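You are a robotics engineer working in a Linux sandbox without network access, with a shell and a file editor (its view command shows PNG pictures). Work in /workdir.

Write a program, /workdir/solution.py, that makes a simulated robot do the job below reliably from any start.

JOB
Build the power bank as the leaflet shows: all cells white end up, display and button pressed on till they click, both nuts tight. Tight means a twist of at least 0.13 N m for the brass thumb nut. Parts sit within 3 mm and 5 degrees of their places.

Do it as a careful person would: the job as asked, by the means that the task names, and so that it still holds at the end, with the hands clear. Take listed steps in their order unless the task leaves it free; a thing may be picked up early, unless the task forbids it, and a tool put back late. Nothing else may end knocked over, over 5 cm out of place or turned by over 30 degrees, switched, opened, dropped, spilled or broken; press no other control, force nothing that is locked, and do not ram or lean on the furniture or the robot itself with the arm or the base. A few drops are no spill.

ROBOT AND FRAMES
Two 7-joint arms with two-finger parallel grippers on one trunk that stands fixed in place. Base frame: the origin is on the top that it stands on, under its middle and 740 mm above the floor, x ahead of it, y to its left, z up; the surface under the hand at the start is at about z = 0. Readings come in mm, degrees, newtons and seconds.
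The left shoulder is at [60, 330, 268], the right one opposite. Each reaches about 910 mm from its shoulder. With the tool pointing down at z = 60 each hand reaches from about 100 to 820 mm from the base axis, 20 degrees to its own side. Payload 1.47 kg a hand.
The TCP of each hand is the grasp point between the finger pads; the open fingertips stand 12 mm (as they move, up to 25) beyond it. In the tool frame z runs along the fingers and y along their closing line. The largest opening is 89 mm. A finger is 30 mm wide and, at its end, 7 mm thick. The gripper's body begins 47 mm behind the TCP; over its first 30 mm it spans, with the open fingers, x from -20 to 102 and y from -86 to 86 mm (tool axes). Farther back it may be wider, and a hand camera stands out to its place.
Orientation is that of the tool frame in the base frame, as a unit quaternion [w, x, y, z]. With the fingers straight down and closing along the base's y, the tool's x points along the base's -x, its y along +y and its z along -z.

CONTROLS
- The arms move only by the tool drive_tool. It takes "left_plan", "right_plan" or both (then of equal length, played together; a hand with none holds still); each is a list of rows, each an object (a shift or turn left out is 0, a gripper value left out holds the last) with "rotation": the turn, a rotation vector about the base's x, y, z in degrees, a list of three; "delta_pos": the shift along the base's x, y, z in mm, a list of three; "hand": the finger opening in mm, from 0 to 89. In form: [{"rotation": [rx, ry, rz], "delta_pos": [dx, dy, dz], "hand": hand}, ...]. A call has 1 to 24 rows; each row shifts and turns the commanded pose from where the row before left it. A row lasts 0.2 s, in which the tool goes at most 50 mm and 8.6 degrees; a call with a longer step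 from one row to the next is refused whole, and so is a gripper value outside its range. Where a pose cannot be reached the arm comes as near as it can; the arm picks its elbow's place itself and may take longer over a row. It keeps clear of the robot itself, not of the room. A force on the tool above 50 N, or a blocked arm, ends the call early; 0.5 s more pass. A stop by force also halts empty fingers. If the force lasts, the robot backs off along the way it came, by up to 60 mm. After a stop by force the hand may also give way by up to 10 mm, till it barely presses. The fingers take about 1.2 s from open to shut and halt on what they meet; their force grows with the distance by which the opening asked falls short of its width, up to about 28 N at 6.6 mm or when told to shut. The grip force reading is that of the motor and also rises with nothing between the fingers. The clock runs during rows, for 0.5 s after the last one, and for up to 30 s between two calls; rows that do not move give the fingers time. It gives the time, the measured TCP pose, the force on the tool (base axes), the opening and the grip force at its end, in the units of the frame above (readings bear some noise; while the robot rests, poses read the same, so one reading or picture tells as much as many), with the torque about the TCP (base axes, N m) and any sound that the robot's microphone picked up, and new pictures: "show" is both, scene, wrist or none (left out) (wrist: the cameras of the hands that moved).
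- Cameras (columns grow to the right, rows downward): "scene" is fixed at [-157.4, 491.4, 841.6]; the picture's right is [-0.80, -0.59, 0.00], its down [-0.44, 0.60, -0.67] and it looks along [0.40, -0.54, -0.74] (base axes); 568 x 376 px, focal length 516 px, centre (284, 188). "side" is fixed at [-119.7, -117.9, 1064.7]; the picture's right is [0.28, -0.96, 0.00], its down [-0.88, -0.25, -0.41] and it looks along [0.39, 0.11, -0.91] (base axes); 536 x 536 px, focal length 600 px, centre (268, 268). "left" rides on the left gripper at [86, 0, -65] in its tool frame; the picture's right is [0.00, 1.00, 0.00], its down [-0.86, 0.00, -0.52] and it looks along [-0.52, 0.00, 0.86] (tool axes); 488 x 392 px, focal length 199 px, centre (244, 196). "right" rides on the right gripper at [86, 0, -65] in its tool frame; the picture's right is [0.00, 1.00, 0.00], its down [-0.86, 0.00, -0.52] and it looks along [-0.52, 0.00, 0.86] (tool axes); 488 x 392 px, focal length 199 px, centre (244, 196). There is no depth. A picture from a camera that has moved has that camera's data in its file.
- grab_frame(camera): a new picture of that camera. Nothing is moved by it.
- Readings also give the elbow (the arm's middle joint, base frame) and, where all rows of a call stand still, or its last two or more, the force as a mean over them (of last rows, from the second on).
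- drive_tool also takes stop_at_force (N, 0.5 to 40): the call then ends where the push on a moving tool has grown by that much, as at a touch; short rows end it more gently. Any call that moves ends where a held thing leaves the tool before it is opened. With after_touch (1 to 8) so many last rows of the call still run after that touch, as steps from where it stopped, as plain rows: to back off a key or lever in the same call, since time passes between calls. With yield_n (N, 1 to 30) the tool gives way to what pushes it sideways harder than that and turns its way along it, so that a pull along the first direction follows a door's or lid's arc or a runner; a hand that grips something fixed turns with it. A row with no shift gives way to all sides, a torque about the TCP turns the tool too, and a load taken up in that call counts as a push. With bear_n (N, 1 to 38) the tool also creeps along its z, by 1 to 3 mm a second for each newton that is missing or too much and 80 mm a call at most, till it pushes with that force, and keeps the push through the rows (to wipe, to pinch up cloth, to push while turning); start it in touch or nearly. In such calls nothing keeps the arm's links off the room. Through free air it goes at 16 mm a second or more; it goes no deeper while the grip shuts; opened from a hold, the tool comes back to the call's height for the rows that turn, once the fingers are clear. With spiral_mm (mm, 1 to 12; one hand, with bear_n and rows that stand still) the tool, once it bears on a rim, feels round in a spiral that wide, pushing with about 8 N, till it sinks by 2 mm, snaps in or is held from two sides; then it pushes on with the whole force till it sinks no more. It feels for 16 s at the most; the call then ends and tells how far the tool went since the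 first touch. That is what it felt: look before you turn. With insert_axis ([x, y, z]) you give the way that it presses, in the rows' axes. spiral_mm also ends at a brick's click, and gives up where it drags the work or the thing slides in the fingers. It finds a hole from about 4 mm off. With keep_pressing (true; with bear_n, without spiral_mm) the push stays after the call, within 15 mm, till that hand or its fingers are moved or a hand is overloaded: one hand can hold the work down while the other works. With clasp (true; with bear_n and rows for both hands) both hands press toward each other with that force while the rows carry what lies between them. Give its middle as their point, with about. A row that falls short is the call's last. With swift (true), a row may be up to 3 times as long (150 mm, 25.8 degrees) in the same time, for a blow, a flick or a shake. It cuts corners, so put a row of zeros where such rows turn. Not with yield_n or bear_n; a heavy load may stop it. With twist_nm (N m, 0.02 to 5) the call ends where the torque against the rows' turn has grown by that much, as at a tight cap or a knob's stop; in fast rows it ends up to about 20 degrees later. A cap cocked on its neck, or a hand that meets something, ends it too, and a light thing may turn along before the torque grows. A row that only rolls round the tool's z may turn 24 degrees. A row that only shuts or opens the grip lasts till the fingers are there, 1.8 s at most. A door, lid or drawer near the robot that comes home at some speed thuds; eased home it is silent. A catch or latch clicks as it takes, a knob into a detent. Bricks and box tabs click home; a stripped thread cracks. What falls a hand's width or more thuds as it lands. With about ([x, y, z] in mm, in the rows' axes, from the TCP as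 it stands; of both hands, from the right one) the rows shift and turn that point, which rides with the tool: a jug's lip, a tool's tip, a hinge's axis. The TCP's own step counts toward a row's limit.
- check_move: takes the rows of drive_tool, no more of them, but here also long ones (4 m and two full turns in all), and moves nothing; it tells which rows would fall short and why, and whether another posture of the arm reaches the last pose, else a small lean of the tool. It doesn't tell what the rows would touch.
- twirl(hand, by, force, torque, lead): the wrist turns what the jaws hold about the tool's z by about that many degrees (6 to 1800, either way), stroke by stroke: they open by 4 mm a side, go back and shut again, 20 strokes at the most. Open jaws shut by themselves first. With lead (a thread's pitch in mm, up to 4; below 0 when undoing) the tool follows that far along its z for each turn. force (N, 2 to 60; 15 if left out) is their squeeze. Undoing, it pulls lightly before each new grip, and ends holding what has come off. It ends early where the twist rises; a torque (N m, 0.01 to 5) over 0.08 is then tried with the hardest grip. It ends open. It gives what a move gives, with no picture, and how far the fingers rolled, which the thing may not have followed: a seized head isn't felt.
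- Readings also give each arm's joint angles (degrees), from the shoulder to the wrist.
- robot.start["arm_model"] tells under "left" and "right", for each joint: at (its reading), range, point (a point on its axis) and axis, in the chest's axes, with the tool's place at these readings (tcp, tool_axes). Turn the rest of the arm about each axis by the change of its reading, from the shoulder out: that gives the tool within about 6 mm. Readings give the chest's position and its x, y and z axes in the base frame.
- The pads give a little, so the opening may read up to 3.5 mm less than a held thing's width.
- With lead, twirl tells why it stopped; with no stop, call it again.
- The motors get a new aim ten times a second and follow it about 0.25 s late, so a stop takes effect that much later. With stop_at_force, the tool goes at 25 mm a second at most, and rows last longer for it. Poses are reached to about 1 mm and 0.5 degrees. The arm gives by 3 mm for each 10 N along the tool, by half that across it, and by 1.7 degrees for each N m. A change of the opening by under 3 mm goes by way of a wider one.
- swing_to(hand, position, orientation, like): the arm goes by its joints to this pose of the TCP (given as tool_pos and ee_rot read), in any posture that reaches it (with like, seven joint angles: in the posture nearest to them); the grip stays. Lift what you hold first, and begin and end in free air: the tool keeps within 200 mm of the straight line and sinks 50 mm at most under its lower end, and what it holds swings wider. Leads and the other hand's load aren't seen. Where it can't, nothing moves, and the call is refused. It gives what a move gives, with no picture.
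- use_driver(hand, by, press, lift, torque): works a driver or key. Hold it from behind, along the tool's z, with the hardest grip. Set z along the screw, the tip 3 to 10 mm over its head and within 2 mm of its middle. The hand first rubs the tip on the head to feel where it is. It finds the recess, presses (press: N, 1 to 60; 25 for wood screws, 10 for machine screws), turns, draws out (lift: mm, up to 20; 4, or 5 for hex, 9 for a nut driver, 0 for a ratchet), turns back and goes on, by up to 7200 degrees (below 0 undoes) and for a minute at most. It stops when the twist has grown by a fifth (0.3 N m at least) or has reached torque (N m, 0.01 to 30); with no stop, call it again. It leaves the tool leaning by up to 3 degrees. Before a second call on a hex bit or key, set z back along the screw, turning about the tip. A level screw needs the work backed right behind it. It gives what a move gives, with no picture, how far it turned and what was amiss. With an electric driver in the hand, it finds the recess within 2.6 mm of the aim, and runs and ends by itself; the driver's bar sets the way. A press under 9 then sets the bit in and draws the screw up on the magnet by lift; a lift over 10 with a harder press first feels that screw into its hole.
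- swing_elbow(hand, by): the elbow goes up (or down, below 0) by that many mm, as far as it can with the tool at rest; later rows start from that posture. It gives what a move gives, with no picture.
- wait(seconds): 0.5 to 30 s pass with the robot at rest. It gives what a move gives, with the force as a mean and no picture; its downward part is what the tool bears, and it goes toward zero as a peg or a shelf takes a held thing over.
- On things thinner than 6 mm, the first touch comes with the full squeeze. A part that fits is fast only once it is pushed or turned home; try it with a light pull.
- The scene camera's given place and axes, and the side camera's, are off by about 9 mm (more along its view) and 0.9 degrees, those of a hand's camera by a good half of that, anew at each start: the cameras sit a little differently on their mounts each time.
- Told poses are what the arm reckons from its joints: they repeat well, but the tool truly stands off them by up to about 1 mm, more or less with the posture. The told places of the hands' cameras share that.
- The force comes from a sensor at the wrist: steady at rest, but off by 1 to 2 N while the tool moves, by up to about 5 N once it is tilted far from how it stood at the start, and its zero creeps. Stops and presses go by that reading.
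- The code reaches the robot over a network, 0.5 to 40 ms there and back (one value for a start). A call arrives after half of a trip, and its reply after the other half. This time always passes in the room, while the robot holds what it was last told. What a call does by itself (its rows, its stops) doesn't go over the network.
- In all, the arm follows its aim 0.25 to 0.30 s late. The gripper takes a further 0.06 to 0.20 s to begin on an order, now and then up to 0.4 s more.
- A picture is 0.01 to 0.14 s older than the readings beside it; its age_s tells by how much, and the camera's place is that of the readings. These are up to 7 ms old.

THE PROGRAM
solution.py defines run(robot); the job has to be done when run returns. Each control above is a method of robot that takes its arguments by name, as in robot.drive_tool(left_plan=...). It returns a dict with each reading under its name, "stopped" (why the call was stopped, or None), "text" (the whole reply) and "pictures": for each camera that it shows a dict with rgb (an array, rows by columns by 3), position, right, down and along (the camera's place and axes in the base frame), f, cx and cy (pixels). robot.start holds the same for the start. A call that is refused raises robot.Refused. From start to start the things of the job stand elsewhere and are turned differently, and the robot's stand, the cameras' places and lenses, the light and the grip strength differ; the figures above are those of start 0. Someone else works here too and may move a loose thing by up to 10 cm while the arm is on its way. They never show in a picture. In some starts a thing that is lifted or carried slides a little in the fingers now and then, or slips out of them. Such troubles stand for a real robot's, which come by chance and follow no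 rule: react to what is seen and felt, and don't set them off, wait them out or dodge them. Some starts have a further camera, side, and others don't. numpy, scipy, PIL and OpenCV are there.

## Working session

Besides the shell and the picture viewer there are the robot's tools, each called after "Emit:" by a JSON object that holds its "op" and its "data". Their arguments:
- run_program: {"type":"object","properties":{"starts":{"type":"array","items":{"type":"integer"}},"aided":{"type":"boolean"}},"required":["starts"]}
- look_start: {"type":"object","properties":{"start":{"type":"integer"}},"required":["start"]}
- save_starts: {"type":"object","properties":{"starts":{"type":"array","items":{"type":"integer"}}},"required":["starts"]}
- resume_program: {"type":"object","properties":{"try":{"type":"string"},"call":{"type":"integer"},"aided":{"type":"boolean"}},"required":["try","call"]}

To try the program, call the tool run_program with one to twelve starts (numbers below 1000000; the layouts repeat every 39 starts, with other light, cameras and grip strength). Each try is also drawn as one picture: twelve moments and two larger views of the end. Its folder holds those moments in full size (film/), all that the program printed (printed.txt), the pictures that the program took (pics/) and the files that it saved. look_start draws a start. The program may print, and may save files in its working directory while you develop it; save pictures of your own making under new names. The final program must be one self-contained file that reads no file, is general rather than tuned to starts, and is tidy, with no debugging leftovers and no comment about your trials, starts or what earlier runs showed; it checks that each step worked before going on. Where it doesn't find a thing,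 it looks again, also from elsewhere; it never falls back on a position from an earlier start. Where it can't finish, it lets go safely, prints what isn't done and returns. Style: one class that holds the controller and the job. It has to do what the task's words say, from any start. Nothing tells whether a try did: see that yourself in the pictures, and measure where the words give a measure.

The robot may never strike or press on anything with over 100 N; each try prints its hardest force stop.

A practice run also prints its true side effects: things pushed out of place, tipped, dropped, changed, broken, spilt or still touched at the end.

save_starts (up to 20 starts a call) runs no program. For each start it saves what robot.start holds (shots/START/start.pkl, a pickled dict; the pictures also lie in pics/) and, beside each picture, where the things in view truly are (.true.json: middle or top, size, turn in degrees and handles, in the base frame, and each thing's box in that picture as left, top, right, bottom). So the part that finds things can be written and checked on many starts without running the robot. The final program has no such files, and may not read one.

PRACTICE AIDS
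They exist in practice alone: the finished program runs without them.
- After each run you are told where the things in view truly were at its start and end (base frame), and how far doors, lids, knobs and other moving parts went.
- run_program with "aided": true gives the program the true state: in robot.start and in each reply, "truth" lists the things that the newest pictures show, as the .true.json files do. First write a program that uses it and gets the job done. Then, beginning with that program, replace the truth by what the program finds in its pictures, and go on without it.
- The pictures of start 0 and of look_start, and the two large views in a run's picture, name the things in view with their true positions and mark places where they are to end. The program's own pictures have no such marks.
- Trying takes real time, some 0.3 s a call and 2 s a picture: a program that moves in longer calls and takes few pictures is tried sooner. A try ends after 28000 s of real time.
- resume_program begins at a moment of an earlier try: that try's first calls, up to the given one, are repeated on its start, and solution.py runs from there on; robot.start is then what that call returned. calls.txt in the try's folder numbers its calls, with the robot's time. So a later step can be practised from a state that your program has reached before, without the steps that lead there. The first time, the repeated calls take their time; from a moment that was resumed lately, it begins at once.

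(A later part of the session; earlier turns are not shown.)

```bash
cd /workdir; cat src/20*.py src/30*.py
```

```text
# ----------------------------------------------------------------------------------------------
# The robot's shape and kinematics
# ----------------------------------------------------------------------------------------------

# Balls that cover the right arm with all joints at zero: link, centre from the arm's foot, radius.
ARM_BALLS = np.array([
    (1, 0, 0, 267, 52), (2, 0, 72, 267, 52), (2, 0, 72, 330, 50), (2, 0, 72, 390, 55), (2, 0, 0, 435, 48),
    (3, 5, 0, 480, 46), (3, 30, 0, 525, 48), (3, 52, 15, 561, 52),
    (4, 52, -72, 561, 62), (4, 15, -68, 600, 56), (4, -25, -62, 640, 56), (4, -25, -15, 675, 46),
    (4, -25, 0, 715, 44), (5, -25, 0, 750, 42), (5, -25, -35, 795, 42), (5, -25, -70, 845, 38),
    (5, -25, -70, 903, 45), (6, -25, 5, 903, 48), (6, -65, 0, 903, 45), (6, -101, 0, 895, 52),
    (6, -101, 0, 950, 42), (7, -101, 0, 985, 44)], float)
ARM_LINKS, ARM_RADII = ARM_BALLS[:, 0].astype(int), ARM_BALLS[:, 4]
ARM_FOOT = [cylinder(130, 0, 14), cylinder(96, 0, 267), prism(60, 60, 0, 60, 10, x=-60)]
FOOT_HULL = np.array([(16, 0, 69, 58), (14, 0, 147, 47), (-10, 0, 149, 56), (3, 0, 270, 63)], float)
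CAMERA_POST = [cylinder(100, 0, 70), prism(172, 76, 60, 150, 25, x=-20)] + placed(
    shift(-15, 0, 150) @ turn(y=-14), [cylinder(44, 0, 640), prism(150, 150, 590, 740, 20)])
NOMINAL_MOUNT = np.array([[0, -0.8559, -0.5172, 86], [1, 0, 0, 0], [0, -0.5172, 0.8559, -65], [0, 0, 0, 1.0]])


def tip_reach(opening):
    """How far the fingertips stand beyond the TCP; the fingers move on an arc."""
    return np.sqrt(55.0 ** 2 - ((opening - 17.0) / 2) ** 2) - 29.8


def gripper_balls(opening):
    """Balls (x, y, z, radius) that cover the gripper in the tool frame, finest at the fingertips."""
    inner, tip = opening / 2, tip_reach(opening)
    elbow = np.array([np.interp(opening, (10, 45, 89), v) for v in ((51, 67, 82), (-44, -53, -71))])
    knuckle = np.array([inner + 11, tip - 47])
    across = np.linspace(-15, 15, 6)
    half = [grid(across, (inner + 1, inner + 6), (tip - 1, tip - 7), [1]),
            grid(across[[0, 2, 3, 5]], (inner + 2, inner + 10.5), (tip - 16, tip - 26, tip - 36), [2]),
            grid((-8, 8), [knuckle[0]], [knuckle[1]], [9]),
            [(0, *(knuckle + (elbow - knuckle) * s), 12.5) for s in (0.3, 0.55, 0.8, 1.0)],
            grid((-10, 10), (14, 40), [-60], [13]), grid([0], [26], (-80, -110, -140), [32]),
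            grid((-47,), [7], (-95, -115), [13]), grid((90, 104), [6], (-78, -88), [12])]
    half = np.concatenate([np.asarray(part, float) for part in half])
    middle = [(0, 0, -125, 38), (0, 0, -155, 40), (45, 0, -114, 8), (62, 0, -104, 8), (77, 0, -95, 8)]
    return np.concatenate([half, half * (1, -1, 1, 1), middle])


def gripper_hull(opening):
    """Coarse balls round the gripper that the robot does not let into FOOT_HULL or into an arm."""
    tip = tip_reach(opening)
    half = np.array([(0, opening / 2 + 3, tip - 12, 30), (0, 0.39 * opening + 7, tip - 35, 33),
                     (0, 0.39 * opening + 47, tip - 84, 19)])
    return np.concatenate([half, half * (1, -1, 1, 1), [(-6, 0, -103, 61), (84, 0, -84, 36)]])


def gripper_blinds(opening):
    """Blocks that stand for the gripper where it hides things from its own camera."""
    inner, tip = opening / 2 - 0.5, tip_reach(opening) - 2
    fingers = [block for side in (-1, 1) for block in (
        prism(32, 13, tip - 41, tip, y=side * (inner + 6.5)), prism(32, 60, -80, tip - 33, y=side * (inner + 33)))]
    return fingers + [prism(50, 110, -160, -47)]


def link_poses(points, axes, angles):
    """Displacement (n, 8, 4, 4) of each link for n sets of joint angles."""
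    angles = np.radians(np.atleast_2d(angles))[..., None, None]
    cross = np.cross(np.eye(3), axes[:, None])
    joints = np.tile(np.eye(4), (len(angles), 7, 1, 1))
    joints[..., :3, :3] += np.sin(angles) * cross + (1 - np.cos(angles)) * (cross @ cross)
    joints[..., :3, 3] = points - (joints[..., :3, :3] @ points[..., None])[..., 0]
    links = [np.broadcast_to(np.eye(4), joints[:, 0].shape)]
    for k in range(7):
        links.append(links[-1] @ joints[:, k])
    return np.stack(links, 1)


def arm_from(model, chest):
    """The arm's description, brought to the posture with all joints at zero."""
    axes = np.array(model["axis"]) / np.linalg.norm(model["axis"], axis=1)[:, None]
    points = np.array(model["point"]) + chest
    links = link_poses(points, axes, -np.array(model["at"]))[0]
    tool = shift(*(model["tcp"] + chest))
    tool[:3, :3] = Rotation.from_matrix(np.array(model["tool_axes"]).T).as_matrix()
    side = np.sign(axes[0, 2])
    foot = points[0] * (1, 1, 0)
    return SimpleNamespace(points=apply(links[1:], points[:, None])[:, 0], tool=links[7] @ tool,
                           axes=(links[1:, :3, :3] @ axes[..., None])[..., 0], side=side, foot=foot,
                           limits=np.array(model["range"]), balls=ARM_BALLS[:, 1:4] * (1, side, 1) + foot)


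def arm_state(arm, angles):
    """Tool poses and the centres of the arm's balls for sets of joint angles."""
    links = link_poses(arm.points, arm.axes, angles)
    return links[:, 7] @ arm.tool, apply(links[:, ARM_LINKS], arm.balls[:, None])[:, :, 0]


def solve_joints(arm, target, angles, rounds):
    """Moves each set of joint angles to the target by the least motion; tells which got there."""
    angles = np.array(angles, float).reshape(-1, 7)
    for _ in range(rounds + 1):
        links = link_poses(arm.points, arm.axes, angles)
        tool = links[:, 7] @ arm.tool
        axes = (links[:, 1:, :3, :3] @ arm.axes[..., None])[..., 0]
        lever = tool[:, None, :3, 3] - apply(links[:, 1:], arm.points[:, None])[:, :, 0]
        columns = np.concatenate([np.cross(axes, lever) / 300, axes], -1)
        rotation = Rotation.from_matrix(target[:3, :3] @ tool[:, :3, :3].transpose(0, 2, 1)).as_rotvec()
        error = np.c_[(target[:3, 3] - tool[:, :3, 3]) / 300, rotation]
        normal = columns.transpose(0, 2, 1) @ columns + 1e-4 * np.eye(6)
        change = (columns @ np.linalg.solve(normal, error[..., None]))[..., 0]
        angles += np.degrees(change / np.maximum(1, np.abs(change).max(1) / 0.5)[:, None])
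    return angles, np.linalg.norm(error, axis=1) < 2e-3


def postures_for(arm, target, near):
    """Distinct postures in which the arm reaches the target, the elbow swung to various sides."""
    offset = target[:3, 3] - 200 * target[:3, 2] - arm.foot
    heading = np.degrees(np.arctan2(offset[1] * arm.side, offset[0]))
    seeds = [(heading - swivel * share, lean, swivel, 120, 0, 70, 0)
             for swivel, share in ((0, 0), (25, 0), (-25, 0), (45, 0.6), (-45, 0.6), (90, 0.6), (-90, 0.6))
             for lean in (-25, 30)]
    if np.hypot(*offset[:2]) < 330:
        seeds += [(heading - swivel, 10, swivel, 150, flip, -20, 0)
                  for swivel in (0, 70, -70) for flip in (150, -150, 100, -100)]
    seeds = np.array(seeds + [near], float)
    tools = arm_state(arm, seeds)[0][:, :3]
    roll = np.arctan2(tools[..., 1] @ target[:3, 0], tools[..., 0] @ target[:3, 0])
    seeds[:, 6] += np.degrees(roll) * arm.side
    angles, reached = solve_joints(arm, target, seeds, 14)
    angles[:, ::2] = (angles[:, ::2] + 180) % 360 - 180
    distinct = []
    for posture in angles[reached & (joint_room(arm, angles) > 3)]:
        if all(np.abs(posture - other).max() > 8 for other in distinct):
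            distinct.append(posture)
    return np.array(distinct).reshape(-1, 7)


def joint_room(arm, angles):
    return np.minimum(angles - arm.limits[:, 0], arm.limits[:, 1] - angles).min(-1)


def joint_line(start, end, degrees=3.0):
    return np.linspace(start, end, 2 + int(np.abs(end - start).max() / degrees))


# ----------------------------------------------------------------------------------------------
# Fitting a model's edges to pictures
# ----------------------------------------------------------------------------------------------

EDGE = np.dtype([("point", float, 3), ("span", float, 3), ("face", float, 3), ("wall", float, 3),
                 ("flat", bool), ("shade", float)])
EDGE_STEP = 2.5


def edges_of(solid, style="outline", shade=0):
    """Short pieces of a solid's edges: of its "outline", of a "cutout", or of its top as a flat "mark".

    shade is 1 where the inside is lighter than the outside, -1 where it is darker, else 0."""
    (length, width, height), radius = solid.half, solid.radius
    facets = 1 if radius == 0 else 3 if radius < min(length, width) else 6
    angles = np.radians(np.linspace(0, 90, facets + 1) + 90 * np.arange(4)[:, None])
    middles = np.array([(1, 1), (-1, 1), (-1, -1), (1, -1)]) * (length - radius, width - radius)
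    corners = (middles[:, None] + radius * np.stack([np.cos(angles), np.sin(angles)], -1)).reshape(-1, 2)
    corners = np.c_[corners, np.zeros(len(corners))]
    corners = corners[np.linalg.norm(np.roll(corners, -1, 0) - corners, axis=1) > 1e-6]
    sides, up = np.roll(corners, -1, 0) - corners, np.array([0, 0, 1.0])
    walls = np.cross(sides, up) / np.linalg.norm(sides, axis=1)[:, None] * (-1 if style == "cutout" else 1)
    lines = []
    for corner, side, wall, last_wall in zip(corners, sides, walls, np.roll(walls, 1, 0)):
        lines.append((corner + height * up, side, up, wall))
        if style != "mark":
            lines.append((corner - height * up, side, -up, wall))
        if style == "outline":
            lines.append((corner - height * up, 2 * height * up, last_wall, wall))
    pieces = []
    for start, span, face, wall in lines:
        count = int(np.ceil(np.linalg.norm(span) / EDGE_STEP))
        pieces += [(start + span * (k + 0.5) / count, span / count, face, wall, style == "mark", shade)
                   for k in range(count)]
    return placed_edges(solid.pose, np.array(pieces, EDGE))


def placed_edges(pose, edges):
    edges = edges.copy()
    edges["point"] = apply(pose, edges["point"])
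    for name in ("span", "face", "wall"):
        edges[name] = edges[name] @ pose[:3, :3].T
    return edges


def view_of(picture, pose, blinds=()):
    """A picture with its camera's pose, and the solids close to the camera that hide things from it."""
    image = cv2.GaussianBlur((picture["rgb"].astype(np.float32) / 255) ** 2.2, (0, 0), 0.6)
    return SimpleNamespace(image=image, pose=pose, focus=picture["f"], blinds=list(blinds),
                           centre=np.array([picture["cx"], picture["cy"]]) - 0.5)


def project(view, points):
    """The pixels of points, and whether they lie within the picture."""
    seen = (points - view.pose[:3, 3]) @ view.pose[:3, :3]
    pixels = view.centre + view.focus * seen[..., :2] / np.maximum(seen[..., 2:], 1)
    inside = (pixels > 2).all(-1) & (pixels < np.array(view.image.shape[1::-1]) - 3).all(-1)
    return pixels, inside & (seen[..., 2] > 20)


def hidden(eye, points, solids):
    """Which points the solids, taken as boxes, hide from the eye."""
    result = np.zeros(points.shape[:-1], bool)
    for solid in solids:
        start = (eye - solid.pose[:3, 3]) @ solid.pose[:3, :3]
        way = (points - eye) @ solid.pose[:3, :3] + 1e-9
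        half = solid.half - np.array([0.2, 0.2, 0]) * solid.radius
        first, second = (-half - start) / way, (half - start) / way
        enter, leave = np.minimum(first, second).max(-1), np.maximum(first, second).min(-1)
        result |= (enter < leave) & (leave > 0) & (enter < 0.99)
    return result


def sample(image, pixels):
    return cv2.remap(image, pixels.astype(np.float32), None, cv2.INTER_CUBIC, borderMode=cv2.BORDER_REPLICATE)


def look_across(edges, pose, view, reach, blinds=()):
    """Looks across each visible edge piece, reach pixels to either side, at every half pixel.

    Gives how far each piece moves in the picture per mm and degree of the part, its weight, and the
    strength of the picture's edges along that line."""
    local = inverse(pose) @ view.pose
    rays = local[:3, 3] - edges["point"]
    facing, walled = (edges["face"] * rays).sum(1) > 0, (edges["wall"] * rays).sum(1) > 0
    points = apply(pose, edges["point"])
    pixels, inside = project(view, points)
    keep = inside & np.where(edges["flat"], facing, facing != walled)
    keep[keep] = ~hidden(view.pose[:3, 3], points[keep], view.blinds + list(blinds))
    edges, rays, pixels = edges[keep], rays[keep], pixels[keep]
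    if not len(edges):
        return np.zeros((0, 6)), np.zeros(0), np.zeros((0, 4 * reach + 1))
    planes = np.cross(rays, edges["span"])
    planes *= np.sign((planes * (edges["wall"] + edges["face"] * ~edges["flat"][:, None])).sum(1))[:, None]
    normals, depths = planes @ local[:3, :2], -rays @ local[:3, 2]
    sizes = np.linalg.norm(normals, axis=1) + 1e-9
    normals /= sizes[:, None]
    gains = planes * (view.focus / depths / sizes)[:, None]
    motion = np.c_[gains, np.radians(np.cross(edges["point"], gains))]
    weights = np.minimum(1, view.focus * sizes / depths ** 2 / 2)
    line = pixels[:, None] + normals[:, None] * np.arange(-reach - 0.5, reach + 1, 0.5)[:, None]
    aside = 0.6 * weights[:, None, None] * normals[:, None, ::-1] * (1, -1)
    colours = (sample(view.image, line + aside) + sample(view.image, line - aside)) / 2
    change = colours[:, :-2] - colours[:, 2:]
    strength = np.linalg.norm(change, axis=2) * (change.sum(2) * edges["shade"][:, None] >= 0)
    brightness = cv2.dilate(np.linalg.norm(colours, axis=2), np.ones((1, 13)))[:, 1:-1]
    return motion, weights, strength / (brightness + 0.015)


def nearest_edges(strength, tolerance):
    """For each line the offset of its best edge near the middle, and how far that can be trusted."""
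    before, here, after = strength[:, :-2], strength[:, 1:-1], strength[:, 2:]
    peaks = (here >= before) & (here > after)
    offsets = (np.arange(here.shape[1]) - here.shape[1] // 2
               + (before - after) / np.minimum(2 * (before + after - 2 * here), -1e-6)) / 2
    trust = peaks * here ** 2 / (here ** 2 + 0.07 ** 2) / (1 + (offsets / tolerance) ** 2) ** 2
    best = np.arange(len(trust)), trust.argmax(1)
    return np.where(peaks[best], offsets[best], 0), trust[best]


def nudged(pose, offset):
    return pose @ shift(*offset[:3]) @ turn(*offset[3:])


def fit(edges, pose, views, spread, blinds=()):
    """Fits the edges to the views; spread tells how far the pose may be off (mm and degrees, own axes).

    Gives the pose, the share of the edges that the pictures bear out, and how much of them is in view."""
    def measured(offset, reach):
        found = [look_across(edges, nudged(pose, offset), view, reach, blinds) for view in views]
        return [np.concatenate(part) for part in zip(*found)]

    spread, reach = np.array(spread, float), 20
    motion, weights, strength = measured(np.zeros(6), reach)
    if weights.sum() < 4:
        return pose, 0.0, 0.0
    some = np.linspace(0, len(weights) - 1, min(len(weights), 300)).astype(int)
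    merit = (strength ** 2 / (strength ** 2 + 0.1 ** 2) * weights[:, None])[some]
    random, parents = np.random.default_rng(0), np.zeros((1, 6))
    for scale, blur in ((1.0, 2.0), (0.4, 1.5), (0.2, 1.0), (0.1, 0.5)):
        trials = np.repeat(parents, 800 // len(parents), 0) + random.normal(size=(800, 6)) * spread * scale
        trials = np.r_[parents, trials]
        columns = np.clip(np.rint(2 * (trials @ motion[some].T + reach)), 0, 4 * reach).astype(int)
        scores = cv2.GaussianBlur(merit, (9, 1), blur)[np.arange(len(some)), columns].sum(1) / weights[some].sum()
        parents = trials[np.argsort(0.004 * ((trials / spread) ** 2).sum(1) - scores)[:16]]
    offset = parents[0]
    for tolerance in (1.5, 1.2, 1.0, 0.8, 0.8):
        motion, weights, strength = measured(offset, 3)
        misses, trust = nearest_edges(strength, tolerance)
        weighted = motion.T * weights * trust
        offset = offset + np.linalg.solve(weighted @ motion + np.diag(spread ** -2),
                                          weighted @ misses - offset / spread ** 2)
    return nudged(pose, offset), (weights * trust).sum() / max(weights.sum(), 4), weights.sum()
```

```bash
cd /workdir; cat src/35*.py src/40*.py
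```

```text
# ----------------------------------------------------------------------------------------------
# The parts. Each one's origin is the middle of its underside, with x along its length.
# ----------------------------------------------------------------------------------------------

RODS = (-47.5, 47.5)
ROD_TOP = 108.0
BORES = grid((-31.5, -10.5, 10.5, 31.5), (-10.5, 10.5))
SLANTS = {0: 0, 20: 1.5, 35: 2.5, -25: 3, -35: 3.5, 42: 5, -42: 5}  # Degrees about the closing line, and their costs.
UNSEEN, OTHER, BLUE, NAVY, PURPLE, RED, ORANGE, BRASS, GREEN, BROWN, WHITE, DARK = range(12)
SOLID_COLOURS = [OTHER, NAVY, PURPLE, RED, ORANGE, BRASS, GREEN, WHITE, DARK]


def mark(length, width, z, radius=0.0, x=0.0, y=0.0, shade=0):
    return edges_of(prism(length, width, z, z, radius, x, y), "mark", shade)


def spot(diameter, z, x=0.0, y=0.0, shade=-1):
    return mark(diameter, diameter, z, diameter / 2, x, y, shade)


def kind_of(name, colour, count, body, features, extras=(), shade=0, turns=2, leans=False):
    """turns is the number of ways round that look alike (0 if round); leans: it may lie aslant on a stand."""
    length, width, height = 2 * body.half[0], 2 * body.half[1], body.pose[2, 3] + body.half[2]
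    return SimpleNamespace(name=name, colour=colour, count=count, length=length, width=width, height=height,
                           radius=body.radius, solids=[body, *extras], turns=turns, leans=leans,
                           edges=np.concatenate([edges_of(body, shade=shade), *features]))


def walls(top):
    return ([prism(114, 2.7, 0, top, y=y) for y in (-24.65, 24.65)]
            + [prism(2.7, 52, 0, top, x=x) for x in (-55.65, 55.65)])


def strips_and_holes(z):
    return [mark(76, 8, z + 0.25, y=y) for y in (-10.5, 10.5)] + [spot(4.9, z, x) for x in RODS]


BASE = kind_of("base", DARK, 1, prism(114, 52, 0, 12, 4),
               [mark(108.5, 46.5, 12, 2, shade=-1)] + [edges_of(cylinder(3.9, 14, ROD_TOP, x)) for x in RODS],
               [cylinder(4, 0, ROD_TOP, x) for x in RODS], shade=-1)
PLATE = kind_of("contact plate", GREEN, 1, prism(107, 45, 0, 5.1, 2.5), strips_and_holes(5.1), leans=True)
HOLDER = kind_of("cell holder", DARK, 1, prism(107, 45, 0, 24, 2.5),
                 [spot(19, 24, x, y) for x, y in BORES] + [spot(4.8, 24, x) for x in RODS], shade=-1)
CELL = kind_of("cell", PURPLE, 8, cylinder(18.1, 0.7, 64.2), [spot(13.7, 65, shade=1)], turns=0)
CAP = kind_of("cell cap", ORANGE, 1, prism(107, 45, 0, 14, 2.5), strips_and_holes(14))
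SPACER = kind_of("spacer", WHITE, 2, cylinder(12, 0, 10), [spot(12, 10, shade=1), spot(5, 10)], turns=0)
BOARD = kind_of("control board", NAVY, 1, prism(106, 43, 0, 2, 3),
                [spot(5, 2, x, shade=0) for x in RODS] + [mark(14, 6.5, 14, 0, -28, y, 1) for y in (-9, 9)]
                + [mark(14, 5, 8.4, x=6, shade=1), mark(20, 16, 4.8, x=6), mark(7, 7, 4.3, x=30, shade=1),
                   mark(9, 9, 5.2, 0, 27, 14)],
                [prism(14, 24.5, 2, 14, x=-28), prism(4, 9, 2, 14, x=-14), prism(20, 16, 2, 4.8, x=6),
                 prism(14, 5, 2, 8.4, x=6), prism(7, 7, 2, 9, x=30), prism(9, 9, 2, 5.2, 0, 27, 14)],
                turns=1, leans=True)
BUTTON = kind_of("button", RED, 1, cylinder(11.2, 0, 11.2), [spot(11, 11.2, shade=0)], turns=0)
DISPLAY = kind_of("display", WHITE, 1, prism(26.3, 20.2, 0, 9.7, 0.5),
                  [mark(26.4, 20.4, 9.7, shade=1), mark(22.5, 16.5, 9.7, shade=-1)])
CASE = kind_of("case", WHITE, 1, prism(114, 52, 0, 80, 4),
               [mark(114, 52, 80, 4, shade=1), mark(108.5, 46.4, 80, 2, shade=-1)])
LID = kind_of("lid", DARK, 1, prism(114, 52, 0, 8, 4),
              [spot(4.8, 8, x) for x in RODS] + [mark(15, 7.6, 8, 2, -28, y) for y in (-9, 9)]
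              + [mark(28, 22, 8, 2, 6), spot(13.9, 8, 30, shade=0), mark(5, 10.6, 8, 2.4, -14, shade=-1)],
              turns=1, leans=True)
NUT = kind_of("thumb nut", BRASS, 2, cylinder(18, 0, 9.9), [spot(18, 9.8, shade=0), spot(5, 9.5)], turns=0)
RACK = kind_of("rack", BROWN, 1, prism(190, 90, 0, 16, 2), [mark(190, 90, 16, 2)])
TRAY = kind_of("tray", BRASS, 1, prism(110, 90, 0, 20, 10), [])
PARTS = (BASE, PLATE, HOLDER, CELL, CAP, SPACER, BOARD, BUTTON, DISPLAY, CASE, LID, NUT)


def load_balls(kind, in_hand):
    """Balls that cover a held thing, in the tool frame."""
    balls = []
    for solid in placed(in_hand, kind.solids):
        inner = np.maximum(solid.half - 4, 0)
        balls += list(apply(solid.pose, grid(*(np.linspace(-h, h, 1 + int(np.ceil(h / 14))) for h in inner))))
    return np.c_[balls, np.full(len(balls), 5.5)]


def hand_shape(opening, load=None):
    """The gripper with what it holds, as balls in the tool frame."""
    balls = gripper_balls(opening)
    if load:
        balls = np.concatenate([balls, load_balls(load.kind, load.in_hand)])
    return SimpleNamespace(centres=balls[:, :3], radii=balls[:, 3], bulk=balls[balls[:, 3] > 5], hull=gripper_hull(opening))


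def held_by(kind, hold, tips, offsets=(0,), drop=0, upright=3):
    """The width between the fingers, their tips' height on the part, and the places along it to hold it at.

    drop is how far above its seat the part may be let go if the fingers cannot follow it all the way;
    upright is how far it has to be lifted straight up before it may go sideways."""
    vars(kind).update(hold=hold, tips=tips, offsets=offsets, drop=drop, upright=upright)


def goes_to(kind, seats, entry, guide):
    """The part's seats on the base, the height at which it begins to fit tightly, and the part it fits there."""
    vars(kind).update(seats=[shift(*seat) for seat in seats], entry=entry, guide=guide)


BASE.solids[:1] = [prism(114, 52, 0, 3, 4)] + walls(12)
CASE.solids[:1] = walls(80)
ALONG = (0, 14, -14, 27, -27, 38, -38)
held_by(BASE, 52, 4, (-16, 16, 0))
held_by(PLATE, 45, 0.5, ALONG, drop=17)
held_by(HOLDER, 45, 9, ALONG)
held_by(CELL, 18.2, 52, drop=16, upright=20)
held_by(CAP, 45, 2, ALONG)
held_by(SPACER, 12, 2)
held_by(BOARD, 24.5, 4, (-28,))
held_by(BUTTON, 11.2, 4)
held_by(DISPLAY, 20.2, 2.5, (0, 5, -5))
held_by(CASE, 52, 55, ALONG)
held_by(LID, 52, 1, ALONG)
held_by(NUT, 18, 3.5)
goes_to(PLATE, [(0, 0, 3)], ROD_TOP, BASE)
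goes_to(HOLDER, [(0, 0, 8)], ROD_TOP, BASE)
goes_to(CELL, [(x, y, 8) for x, y in BORES], 32, HOLDER)
goes_to(CAP, [(0, 0, 61)], ROD_TOP, BASE)
goes_to(SPACER, [(x, 0, 75) for x in RODS], ROD_TOP, BASE)
goes_to(BOARD, [(0, 0, 85)], ROD_TOP, BASE)
goes_to(BUTTON, [(30, 0, 89.3)], 95, BOARD)
goes_to(DISPLAY, [(6, 0, 89.6)], 95, BOARD)
goes_to(CASE, [(0, 0, 12)], 88, CAP)
goes_to(LID, [(0, 0, 92)], ROD_TOP, CASE)
goes_to(NUT, [(x, 0, 100) for x in RODS], ROD_TOP, LID)
BOARD.seats.append(BOARD.seats[0] @ turn(z=180))


def ways_round(kind):
    """The turns about its own upright axis that leave a part looking the same."""
    return [turn(z=yaw) for yaw in np.arange(0, 360, 360 / (kind.turns or 24))]


def grips_on(kind, slanting):
    """Tool poses in the part's frame, each with a cost, the best first.

    A slanting hand gets to places that an upright one cannot. It holds a low part with the lower corner
    of its fingers, a tall one with the upper corner."""
    slants = SLANTS if slanting and not kind.leans else {0: 0}
    corner = -6 if kind.tips > 30 else 10
    return sorted(((cost + abs(x - kind.offsets[0]) / 9,
                    shift(x, 0, kind.tips + abs(slant) / 20) @ turn(z=yaw) @ DOWN @ turn(y=slant)
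                    @ shift(corner * np.sign(slant), 0, -tip_reach(kind.hold)))
                   for slant, cost in slants.items() for x in kind.offsets
                   for yaw in ((0, 180) if kind.turns == 1 else (0,))), key=lambda grip: grip[0])


def lifted(tool, height, upright=np.inf):
    """The tool raised by a height: straight up at first, and beyond upright mm back along its own axis."""
    slanting = max(0, height - upright)
    return shift(*(tool[:3, 2] * slanting / tool[2, 2])) @ shift(z=height - slanting) @ tool


def above(tool, hanging=0.0, upright=np.inf):
    """The pose over the given one at which the fingers, and what hangs from them, pass over everything."""
    return lifted(tool, max(0, CLEAR_HEIGHT + 26 + max(hanging, 0) - tool[2, 3]), upright)


# ----------------------------------------------------------------------------------------------
# Finding things by their colours
# ----------------------------------------------------------------------------------------------

MAP_STEP = 2.0
# Colour, range of hue (degrees round grey in log red/green and log blue/green), least saturation.
HUES = ((BROWN, -80, -35, 0.3), (NAVY, 100, 130, 0.35), (PURPLE, 42, 88, 0.55), (RED, -22, 15, 0.9),
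        (ORANGE, -61, -28, 1.1), (BRASS, -105, -61, 1.0), (GREEN, -170, -122, 0.55))


def colours_of(view):
    """Names the colour of each pixel. The blue table serves as the reference for cast and brightness."""
    logs = np.log(cv2.GaussianBlur(view.image, (0, 0), 0.5) + 0.002)
    chroma, brightness = logs[..., [0, 2]] - logs[..., [1]], logs.mean(2)
    blue, some = np.array([-0.75, 0.57]), chroma[::4, ::4].reshape(-1, 2)
    for tolerance in (0.5, 0.25, 0.2):
        near = np.linalg.norm(some - blue, axis=1) < tolerance
        blue = np.median(some[near], 0) if near.sum() > 100 else blue
    table = np.linalg.norm(chroma - blue, axis=2) < 0.27
    share = cv2.blur(table.astype(np.float32), (41, 41))
    usual = np.median(brightness[table]) if table.any() else brightness.mean()
    brightness -= (cv2.blur(brightness * table, (41, 41)) + 0.02 * usual) / (share + 0.02)
    tint = chroma - blue - (0.73, -0.6)
    hue, saturation = np.degrees(np.arctan2(tint[..., 1], tint[..., 0])), np.linalg.norm(tint, axis=2)
    colours = np.full(hue.shape, OTHER, np.uint8)
    colours[(saturation < 0.38) & (brightness < 0.55)] = DARK
    colours[table] = BLUE
    for colour, low, high, least in HUES:
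        colours[(hue > low) & (hue < high) & (saturation > least) & ~table] = colour
    colours[(saturation < 0.45) & (brightness > 0.65)] = WHITE
    rows, columns = np.mgrid[1:hue.shape[0]:3, 1:hue.shape[1]:3]
    rays = np.stack([columns - view.centre[0], rows - view.centre[1], np.full(rows.shape, view.focus)], -1)
    rays = rays @ view.pose[:3, :3].T
    ends = view.pose[:3, 3] + rays * (view.pose[2, 3] / np.maximum(-rays[..., 2:], 20))
    covered = cv2.dilate(hidden(view.pose[:3, 3], ends, view.blinds).astype(np.uint8), np.ones((2, 2)))
    colours[cv2.resize(covered, hue.shape[::-1], interpolation=cv2.INTER_NEAREST) > 0] = UNSEEN
    return colours


def sharpness(camera, points):
    """How well a camera sees level patches at the points; 1 from straight above at 300 mm."""
    rays = camera[:3, 3] - points
    span = np.linalg.norm(rays, axis=-1)
    return (300 / span) ** 2 * np.maximum(rays[..., 2] / span, 0) ** 3


def map_points(area, z=0.0):
    """The points of a map of the area (least x, least y, greatest x, greatest y), by x and y."""
    x, y = np.meshgrid(np.arange(area[0], area[2], MAP_STEP), np.arange(area[1], area[3], MAP_STEP), indexing="ij")
    return np.stack([x, y, np.full(x.shape, z)], -1).astype(np.float32)


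def colour_map(view, points):
    pixels, inside = project(view, points)
    return cv2.remap(view.colours, pixels.astype(np.float32), None, cv2.INTER_NEAREST) * inside


def colour_shares(views, points, *groups):
    """For each group of colours, how far the views agree that the points have one of them."""
    total, shares = 1e-4, [0.0] * len(groups)
    for view in views:
        colours = colour_map(view, points)
        weight = (colours != UNSEEN) * np.minimum(sharpness(view.pose, points), 2) ** 2
        total = total + weight
        shares = [share + weight * np.isin(colours, group) for share, group in zip(shares, groups)]
    return [(share / total).astype(np.float32) for share in shares]


def colour_matches(kind, views, area, most):
    """Level poses at which the kind's top has its colour and stands out from what is round it."""
    points = map_points(area, kind.height + 5 * kind.leans)
    own, ground = colour_shares(views, points, WHITE if kind is CELL else kind.colour, [BLUE, BROWN, PURPLE])
    reach = int(np.hypot(kind.length, kind.width) / 2 / MAP_STEP) + 6
    patch = map_points((-reach * MAP_STEP,) * 2 + ((reach + 0.5) * MAP_STEP,) * 2)
    beyond = np.linalg.norm(patch, axis=2) - kind.length / 2
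    around = (beyond > 2) & (beyond < 12)
    if kind is CELL:
        ground, around = 2 * colour_shares(views, points - (0, 0, 20), [PURPLE])[0], beyond < 3
    best, best_yaw = np.zeros(own.shape), np.zeros(own.shape)
    for yaw in np.arange(0, 180, 4 if kind.length > 50 else 10) if kind.turns else [0]:
        depth = depth_outside(placed(turn(z=yaw), [prism(kind.length, kind.width, -99, 99, kind.radius)])[0], patch)
        inner, outer = (depth < (-2 if kind is CELL else 0)) & (depth > -9), (depth > 1.5) & (depth < 8)
        if kind in (CASE, DISPLAY):
            inner, outer = (depth < 0) & (depth > -2.7), outer | (depth < -4) & (depth > -10)
        score = cv2.filter2D(own, -1, inner / inner.sum() - 0.8 * outer / outer.sum(), borderType=cv2.BORDER_CONSTANT)
        best_yaw[score > best] = yaw
        best = np.maximum(best, score)
    best *= np.minimum(1, 2.5 * cv2.filter2D(ground, -1, around / around.sum()))
    matches = []
    while len(matches) < most and best.max() > 0.15:
        peak = np.unravel_index(best.argmax(), best.shape)
        matches.append((shift(*points[peak][:2]) @ turn(z=best_yaw[peak]), best[peak]))
        best[np.linalg.norm(points - points[peak], axis=2) < max(14, kind.width)] = 0
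    return matches


def best_views(views, point, count):
    """The views that show the point best."""
    seeing = [view for view in views if colour_map(view, point[None, None])[0, 0] != UNSEEN]
    return sorted(seeing, key=lambda view: -sharpness(view.pose, point))[:count]


def share_seen(thing, view, blinds):
    """How much of a thing lies in the picture and is not hidden."""
    points = apply(thing.pose, thing.kind.edges["point"])
    return (project(view, points)[1] & ~hidden(view.pose[:3, 3], points, view.blinds + blinds)).mean()


def fit_lying(kind, pose, views, off=3.0, blinds=()):
    """Fits a thing that lies on the table, or on a stand, within about off mm of the pose."""
    if kind.leans:
        return fit(kind.edges, pose, views, (off, off, off, 2 * off, off, off), blinds)
    pose, support, amount = fit(kind.edges, pose, views, (off, off, 0.4, 0.01, 0.01, off if kind.turns else 0.01), blinds)
    return level(pose), support, amount


def find(kind, views, area, most=None):
    """The things of a kind that the views show in the area, the most certain first."""
    found = []
    for pose, match in colour_matches(kind, views, area, most or kind.count + (5 if kind.colour == DARK else 3)):
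        near = best_views(views, pose[:3, 3] + (0, 0, kind.height), 3)
        if not near:
            continue
        starts = [pose @ turn(z=yaw) for yaw in ((0, 180) if kind.turns == 1 else (0,))]
        if kind.leans:
            starts = [p @ shift(z=z) @ turn(x=roll) for p in starts for z, roll in ((1, 0), (8, 0), (6, 12), (6, -12))]
        pose = max((fit_lying(kind, start, near) for start in starts), key=lambda result: result[1])[0]
        pose, support, _ = fit_lying(kind, pose, near, 1.5)
        found.append(SimpleNamespace(kind=kind, pose=pose, support=support, match=match, failed=[]))
    return sorted(found, key=lambda thing: -thing.support * np.sqrt(thing.match))


def is_sure(thing):
    least = {LID.name: 0.49, CELL.name: 0.29, RACK.name: 0.22, TRAY.name: 0.2}.get(thing.kind.name, 0.37)
    return thing.support * np.sqrt(thing.match) > least


def overlap(thing, other):
    """Whether two things would have to stand in the same place; cells do stand in the rack."""
    if {thing.kind.name, other.kind.name} == {RACK.name, CELL.name}:
        return False
    small, large = sorted((thing, other), key=lambda entry: entry.kind.length)
    outline = placed(level(large.pose), [prism(large.kind.length, large.kind.width, -999, 999, large.kind.radius)])[0]
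    return depth_outside(outline, small.pose[:3, 3]) < small.kind.width / 2 - 4


def room_from(views):
    """The walls where the blue table is seen to end, and the leaflets that lean against the back one."""
    points = map_points((-100, -1100, 900, 500))
    blue, paper = colour_shares(views, points, [BLUE], [WHITE, DARK])
    table = points[cv2.erode((blue > 0.4).astype(np.uint8), np.ones((9, 9)), borderValue=0) > 0]
    right, back = table[:, 1].min() - 8, table[:, 0].max() + 8
    room = [prism(4000, 200, 0, 2000, y=right - 100), prism(200, 4000, 0, 2000, x=back + 100)]
    front = np.roll(paper, -2, 0) * np.roll(blue, 2, 0) * (points[..., 0] > 400) * (points[..., 0] < back - 100)
    line = map_points((-30, -212, 31, 213))
    yaws = np.arange(-7, 7.1, 0.5)
    bands = [np.abs(line[..., 0] + line[..., 1] * np.radians(yaw)) < 3 for yaw in yaws]
    scores = np.array([cv2.filter2D(front, -1, band / band.sum(), borderType=cv2.BORDER_CONSTANT) for band in bands])
    if scores.max() < 0.3:
        return room + leaflet(shift(back - 230, right), 3000)
    scores[..., np.argmax(scores.max((0, 1)) > 0.6 * scores.max()) + 120:] = 0
    yaw, row, column = np.unravel_index(scores.argmax(), scores.shape)
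    middle = shift(*points[row, column]) @ turn(z=yaws[yaw])
    return room + leaflet(middle @ shift(-3, -220), 440) + leaflet(shift(middle[0, 3] - 20, middle[1, 3] + 220), 1000)


def leaflet(corner, width):
    return placed(corner @ turn(y=30.5), [prism(200, width, 0, 310, x=100, y=width / 2)])


# ----------------------------------------------------------------------------------------------
# Where the cameras sit on the hands
# ----------------------------------------------------------------------------------------------

def finger_edges():
    """The outline of the open fingers as their own camera sees it, in the tool frame."""
    lines = (((-14.4, 44.4, -23), (0, 0, 28), (0, -1, 0)), ((-11, 44.4, 10.2), (22, 0, 0), (0, -1, 0)),
             ((15.4, 46.9, 9.9), (0, 4, 0), (0, 0, 1)), ((16, 51.45, -3), (0, 0, 12), (0, 1, 0)))
    return np.array([((start + np.multiply(span, share)) * side, np.multiply(span, side) / 8, (1, 0, -1),
                      np.multiply(outward, side), True, -1)
                     for start, span, outward in lines for side in ((1, 1, 1), (1, -1, 1))
                     for share in np.linspace(0, 1, 8)], EDGE)


FINGER_EDGES = finger_edges()


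def mount_by_fingers(picture):
    """The camera's pose in the tool frame, from where the open fingers show in its picture."""
    view = view_of(picture, NOMINAL_MOUNT)
    starts = [NOMINAL_MOUNT @ shift(*offset) @ inverse(NOMINAL_MOUNT)
              for offset in grid((-7, 0, 7), (-7, 0, 7), (-18, -9, 0, 9, 18))]
    tool = max((fit(FINGER_EDGES, start, [view], (3, 3, 3, 0.1, 0.1, 0.1)) for start in starts),
               key=lambda result: result[1])[0]
    return inverse(fit(FINGER_EDGES, tool, [view], (1, 1, 1, 0.3, 0.3, 0.3))[0]) @ NOMINAL_MOUNT


def carried_over(pose):
    """Turns a small shift and turn in a pose's own axes into one in the axes that it is given in."""
    result = np.kron(np.eye(2), pose[:3, :3])
    result[:3, 3:] = np.radians(np.cross(np.eye(3), pose[:3, 3]) @ pose[:3, :3])
    return result


def adjust_mounts(mounts, views, things):
    """Refines both cameras' mounts together with the poses of things that stand level on the table."""
    spread = np.r_[np.tile((2, 2, 2, 0.3, 0.3, 0.3), 2), np.tile((3, 3, 0.05, 0.01, 0.01, 3), len(things))]
    for tolerance in (4, 3, 2, 1.5, 1, 1, 1):
        normal, pull = np.diag(spread ** -2.0), np.zeros(len(spread))
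        for view in views:
            view.pose = view.tool @ mounts[view.hand]
            bare = SimpleNamespace(**{**vars(view), "blinds": []})
            sights = [(k, thing.kind.edges, thing.pose, view) for k, thing in enumerate(things)]
            for k, edges, pose, seen_in in sights + [(None, FINGER_EDGES, view.tool, bare)]:
                motion, weights, strength = look_across(edges, pose, seen_in, 6)
                misses, trust = nearest_edges(strength, tolerance)
                rows, first = np.zeros((len(motion), len(spread))), 6 * HANDS.index(view.hand)
                rows[:, first:first + 6] = -motion @ carried_over(inverse(pose) @ view.pose)
                if k is not None:
                    rows[:, 12 + 6 * k:18 + 6 * k] = motion
                normal += rows.T * weights * trust @ rows
                pull += rows.T * weights * trust @ misses
        changes = np.linalg.solve(normal, pull).reshape(-1, 6)
        mounts.update({hand: nudged(mounts[hand], change) for hand, change in zip(HANDS, changes)})
        for thing, change in zip(things, changes[2:]):
            thing.pose = level(nudged(thing.pose, change), 0)
    for view in views:
        view.pose = view.tool @ mounts[view.hand]
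```

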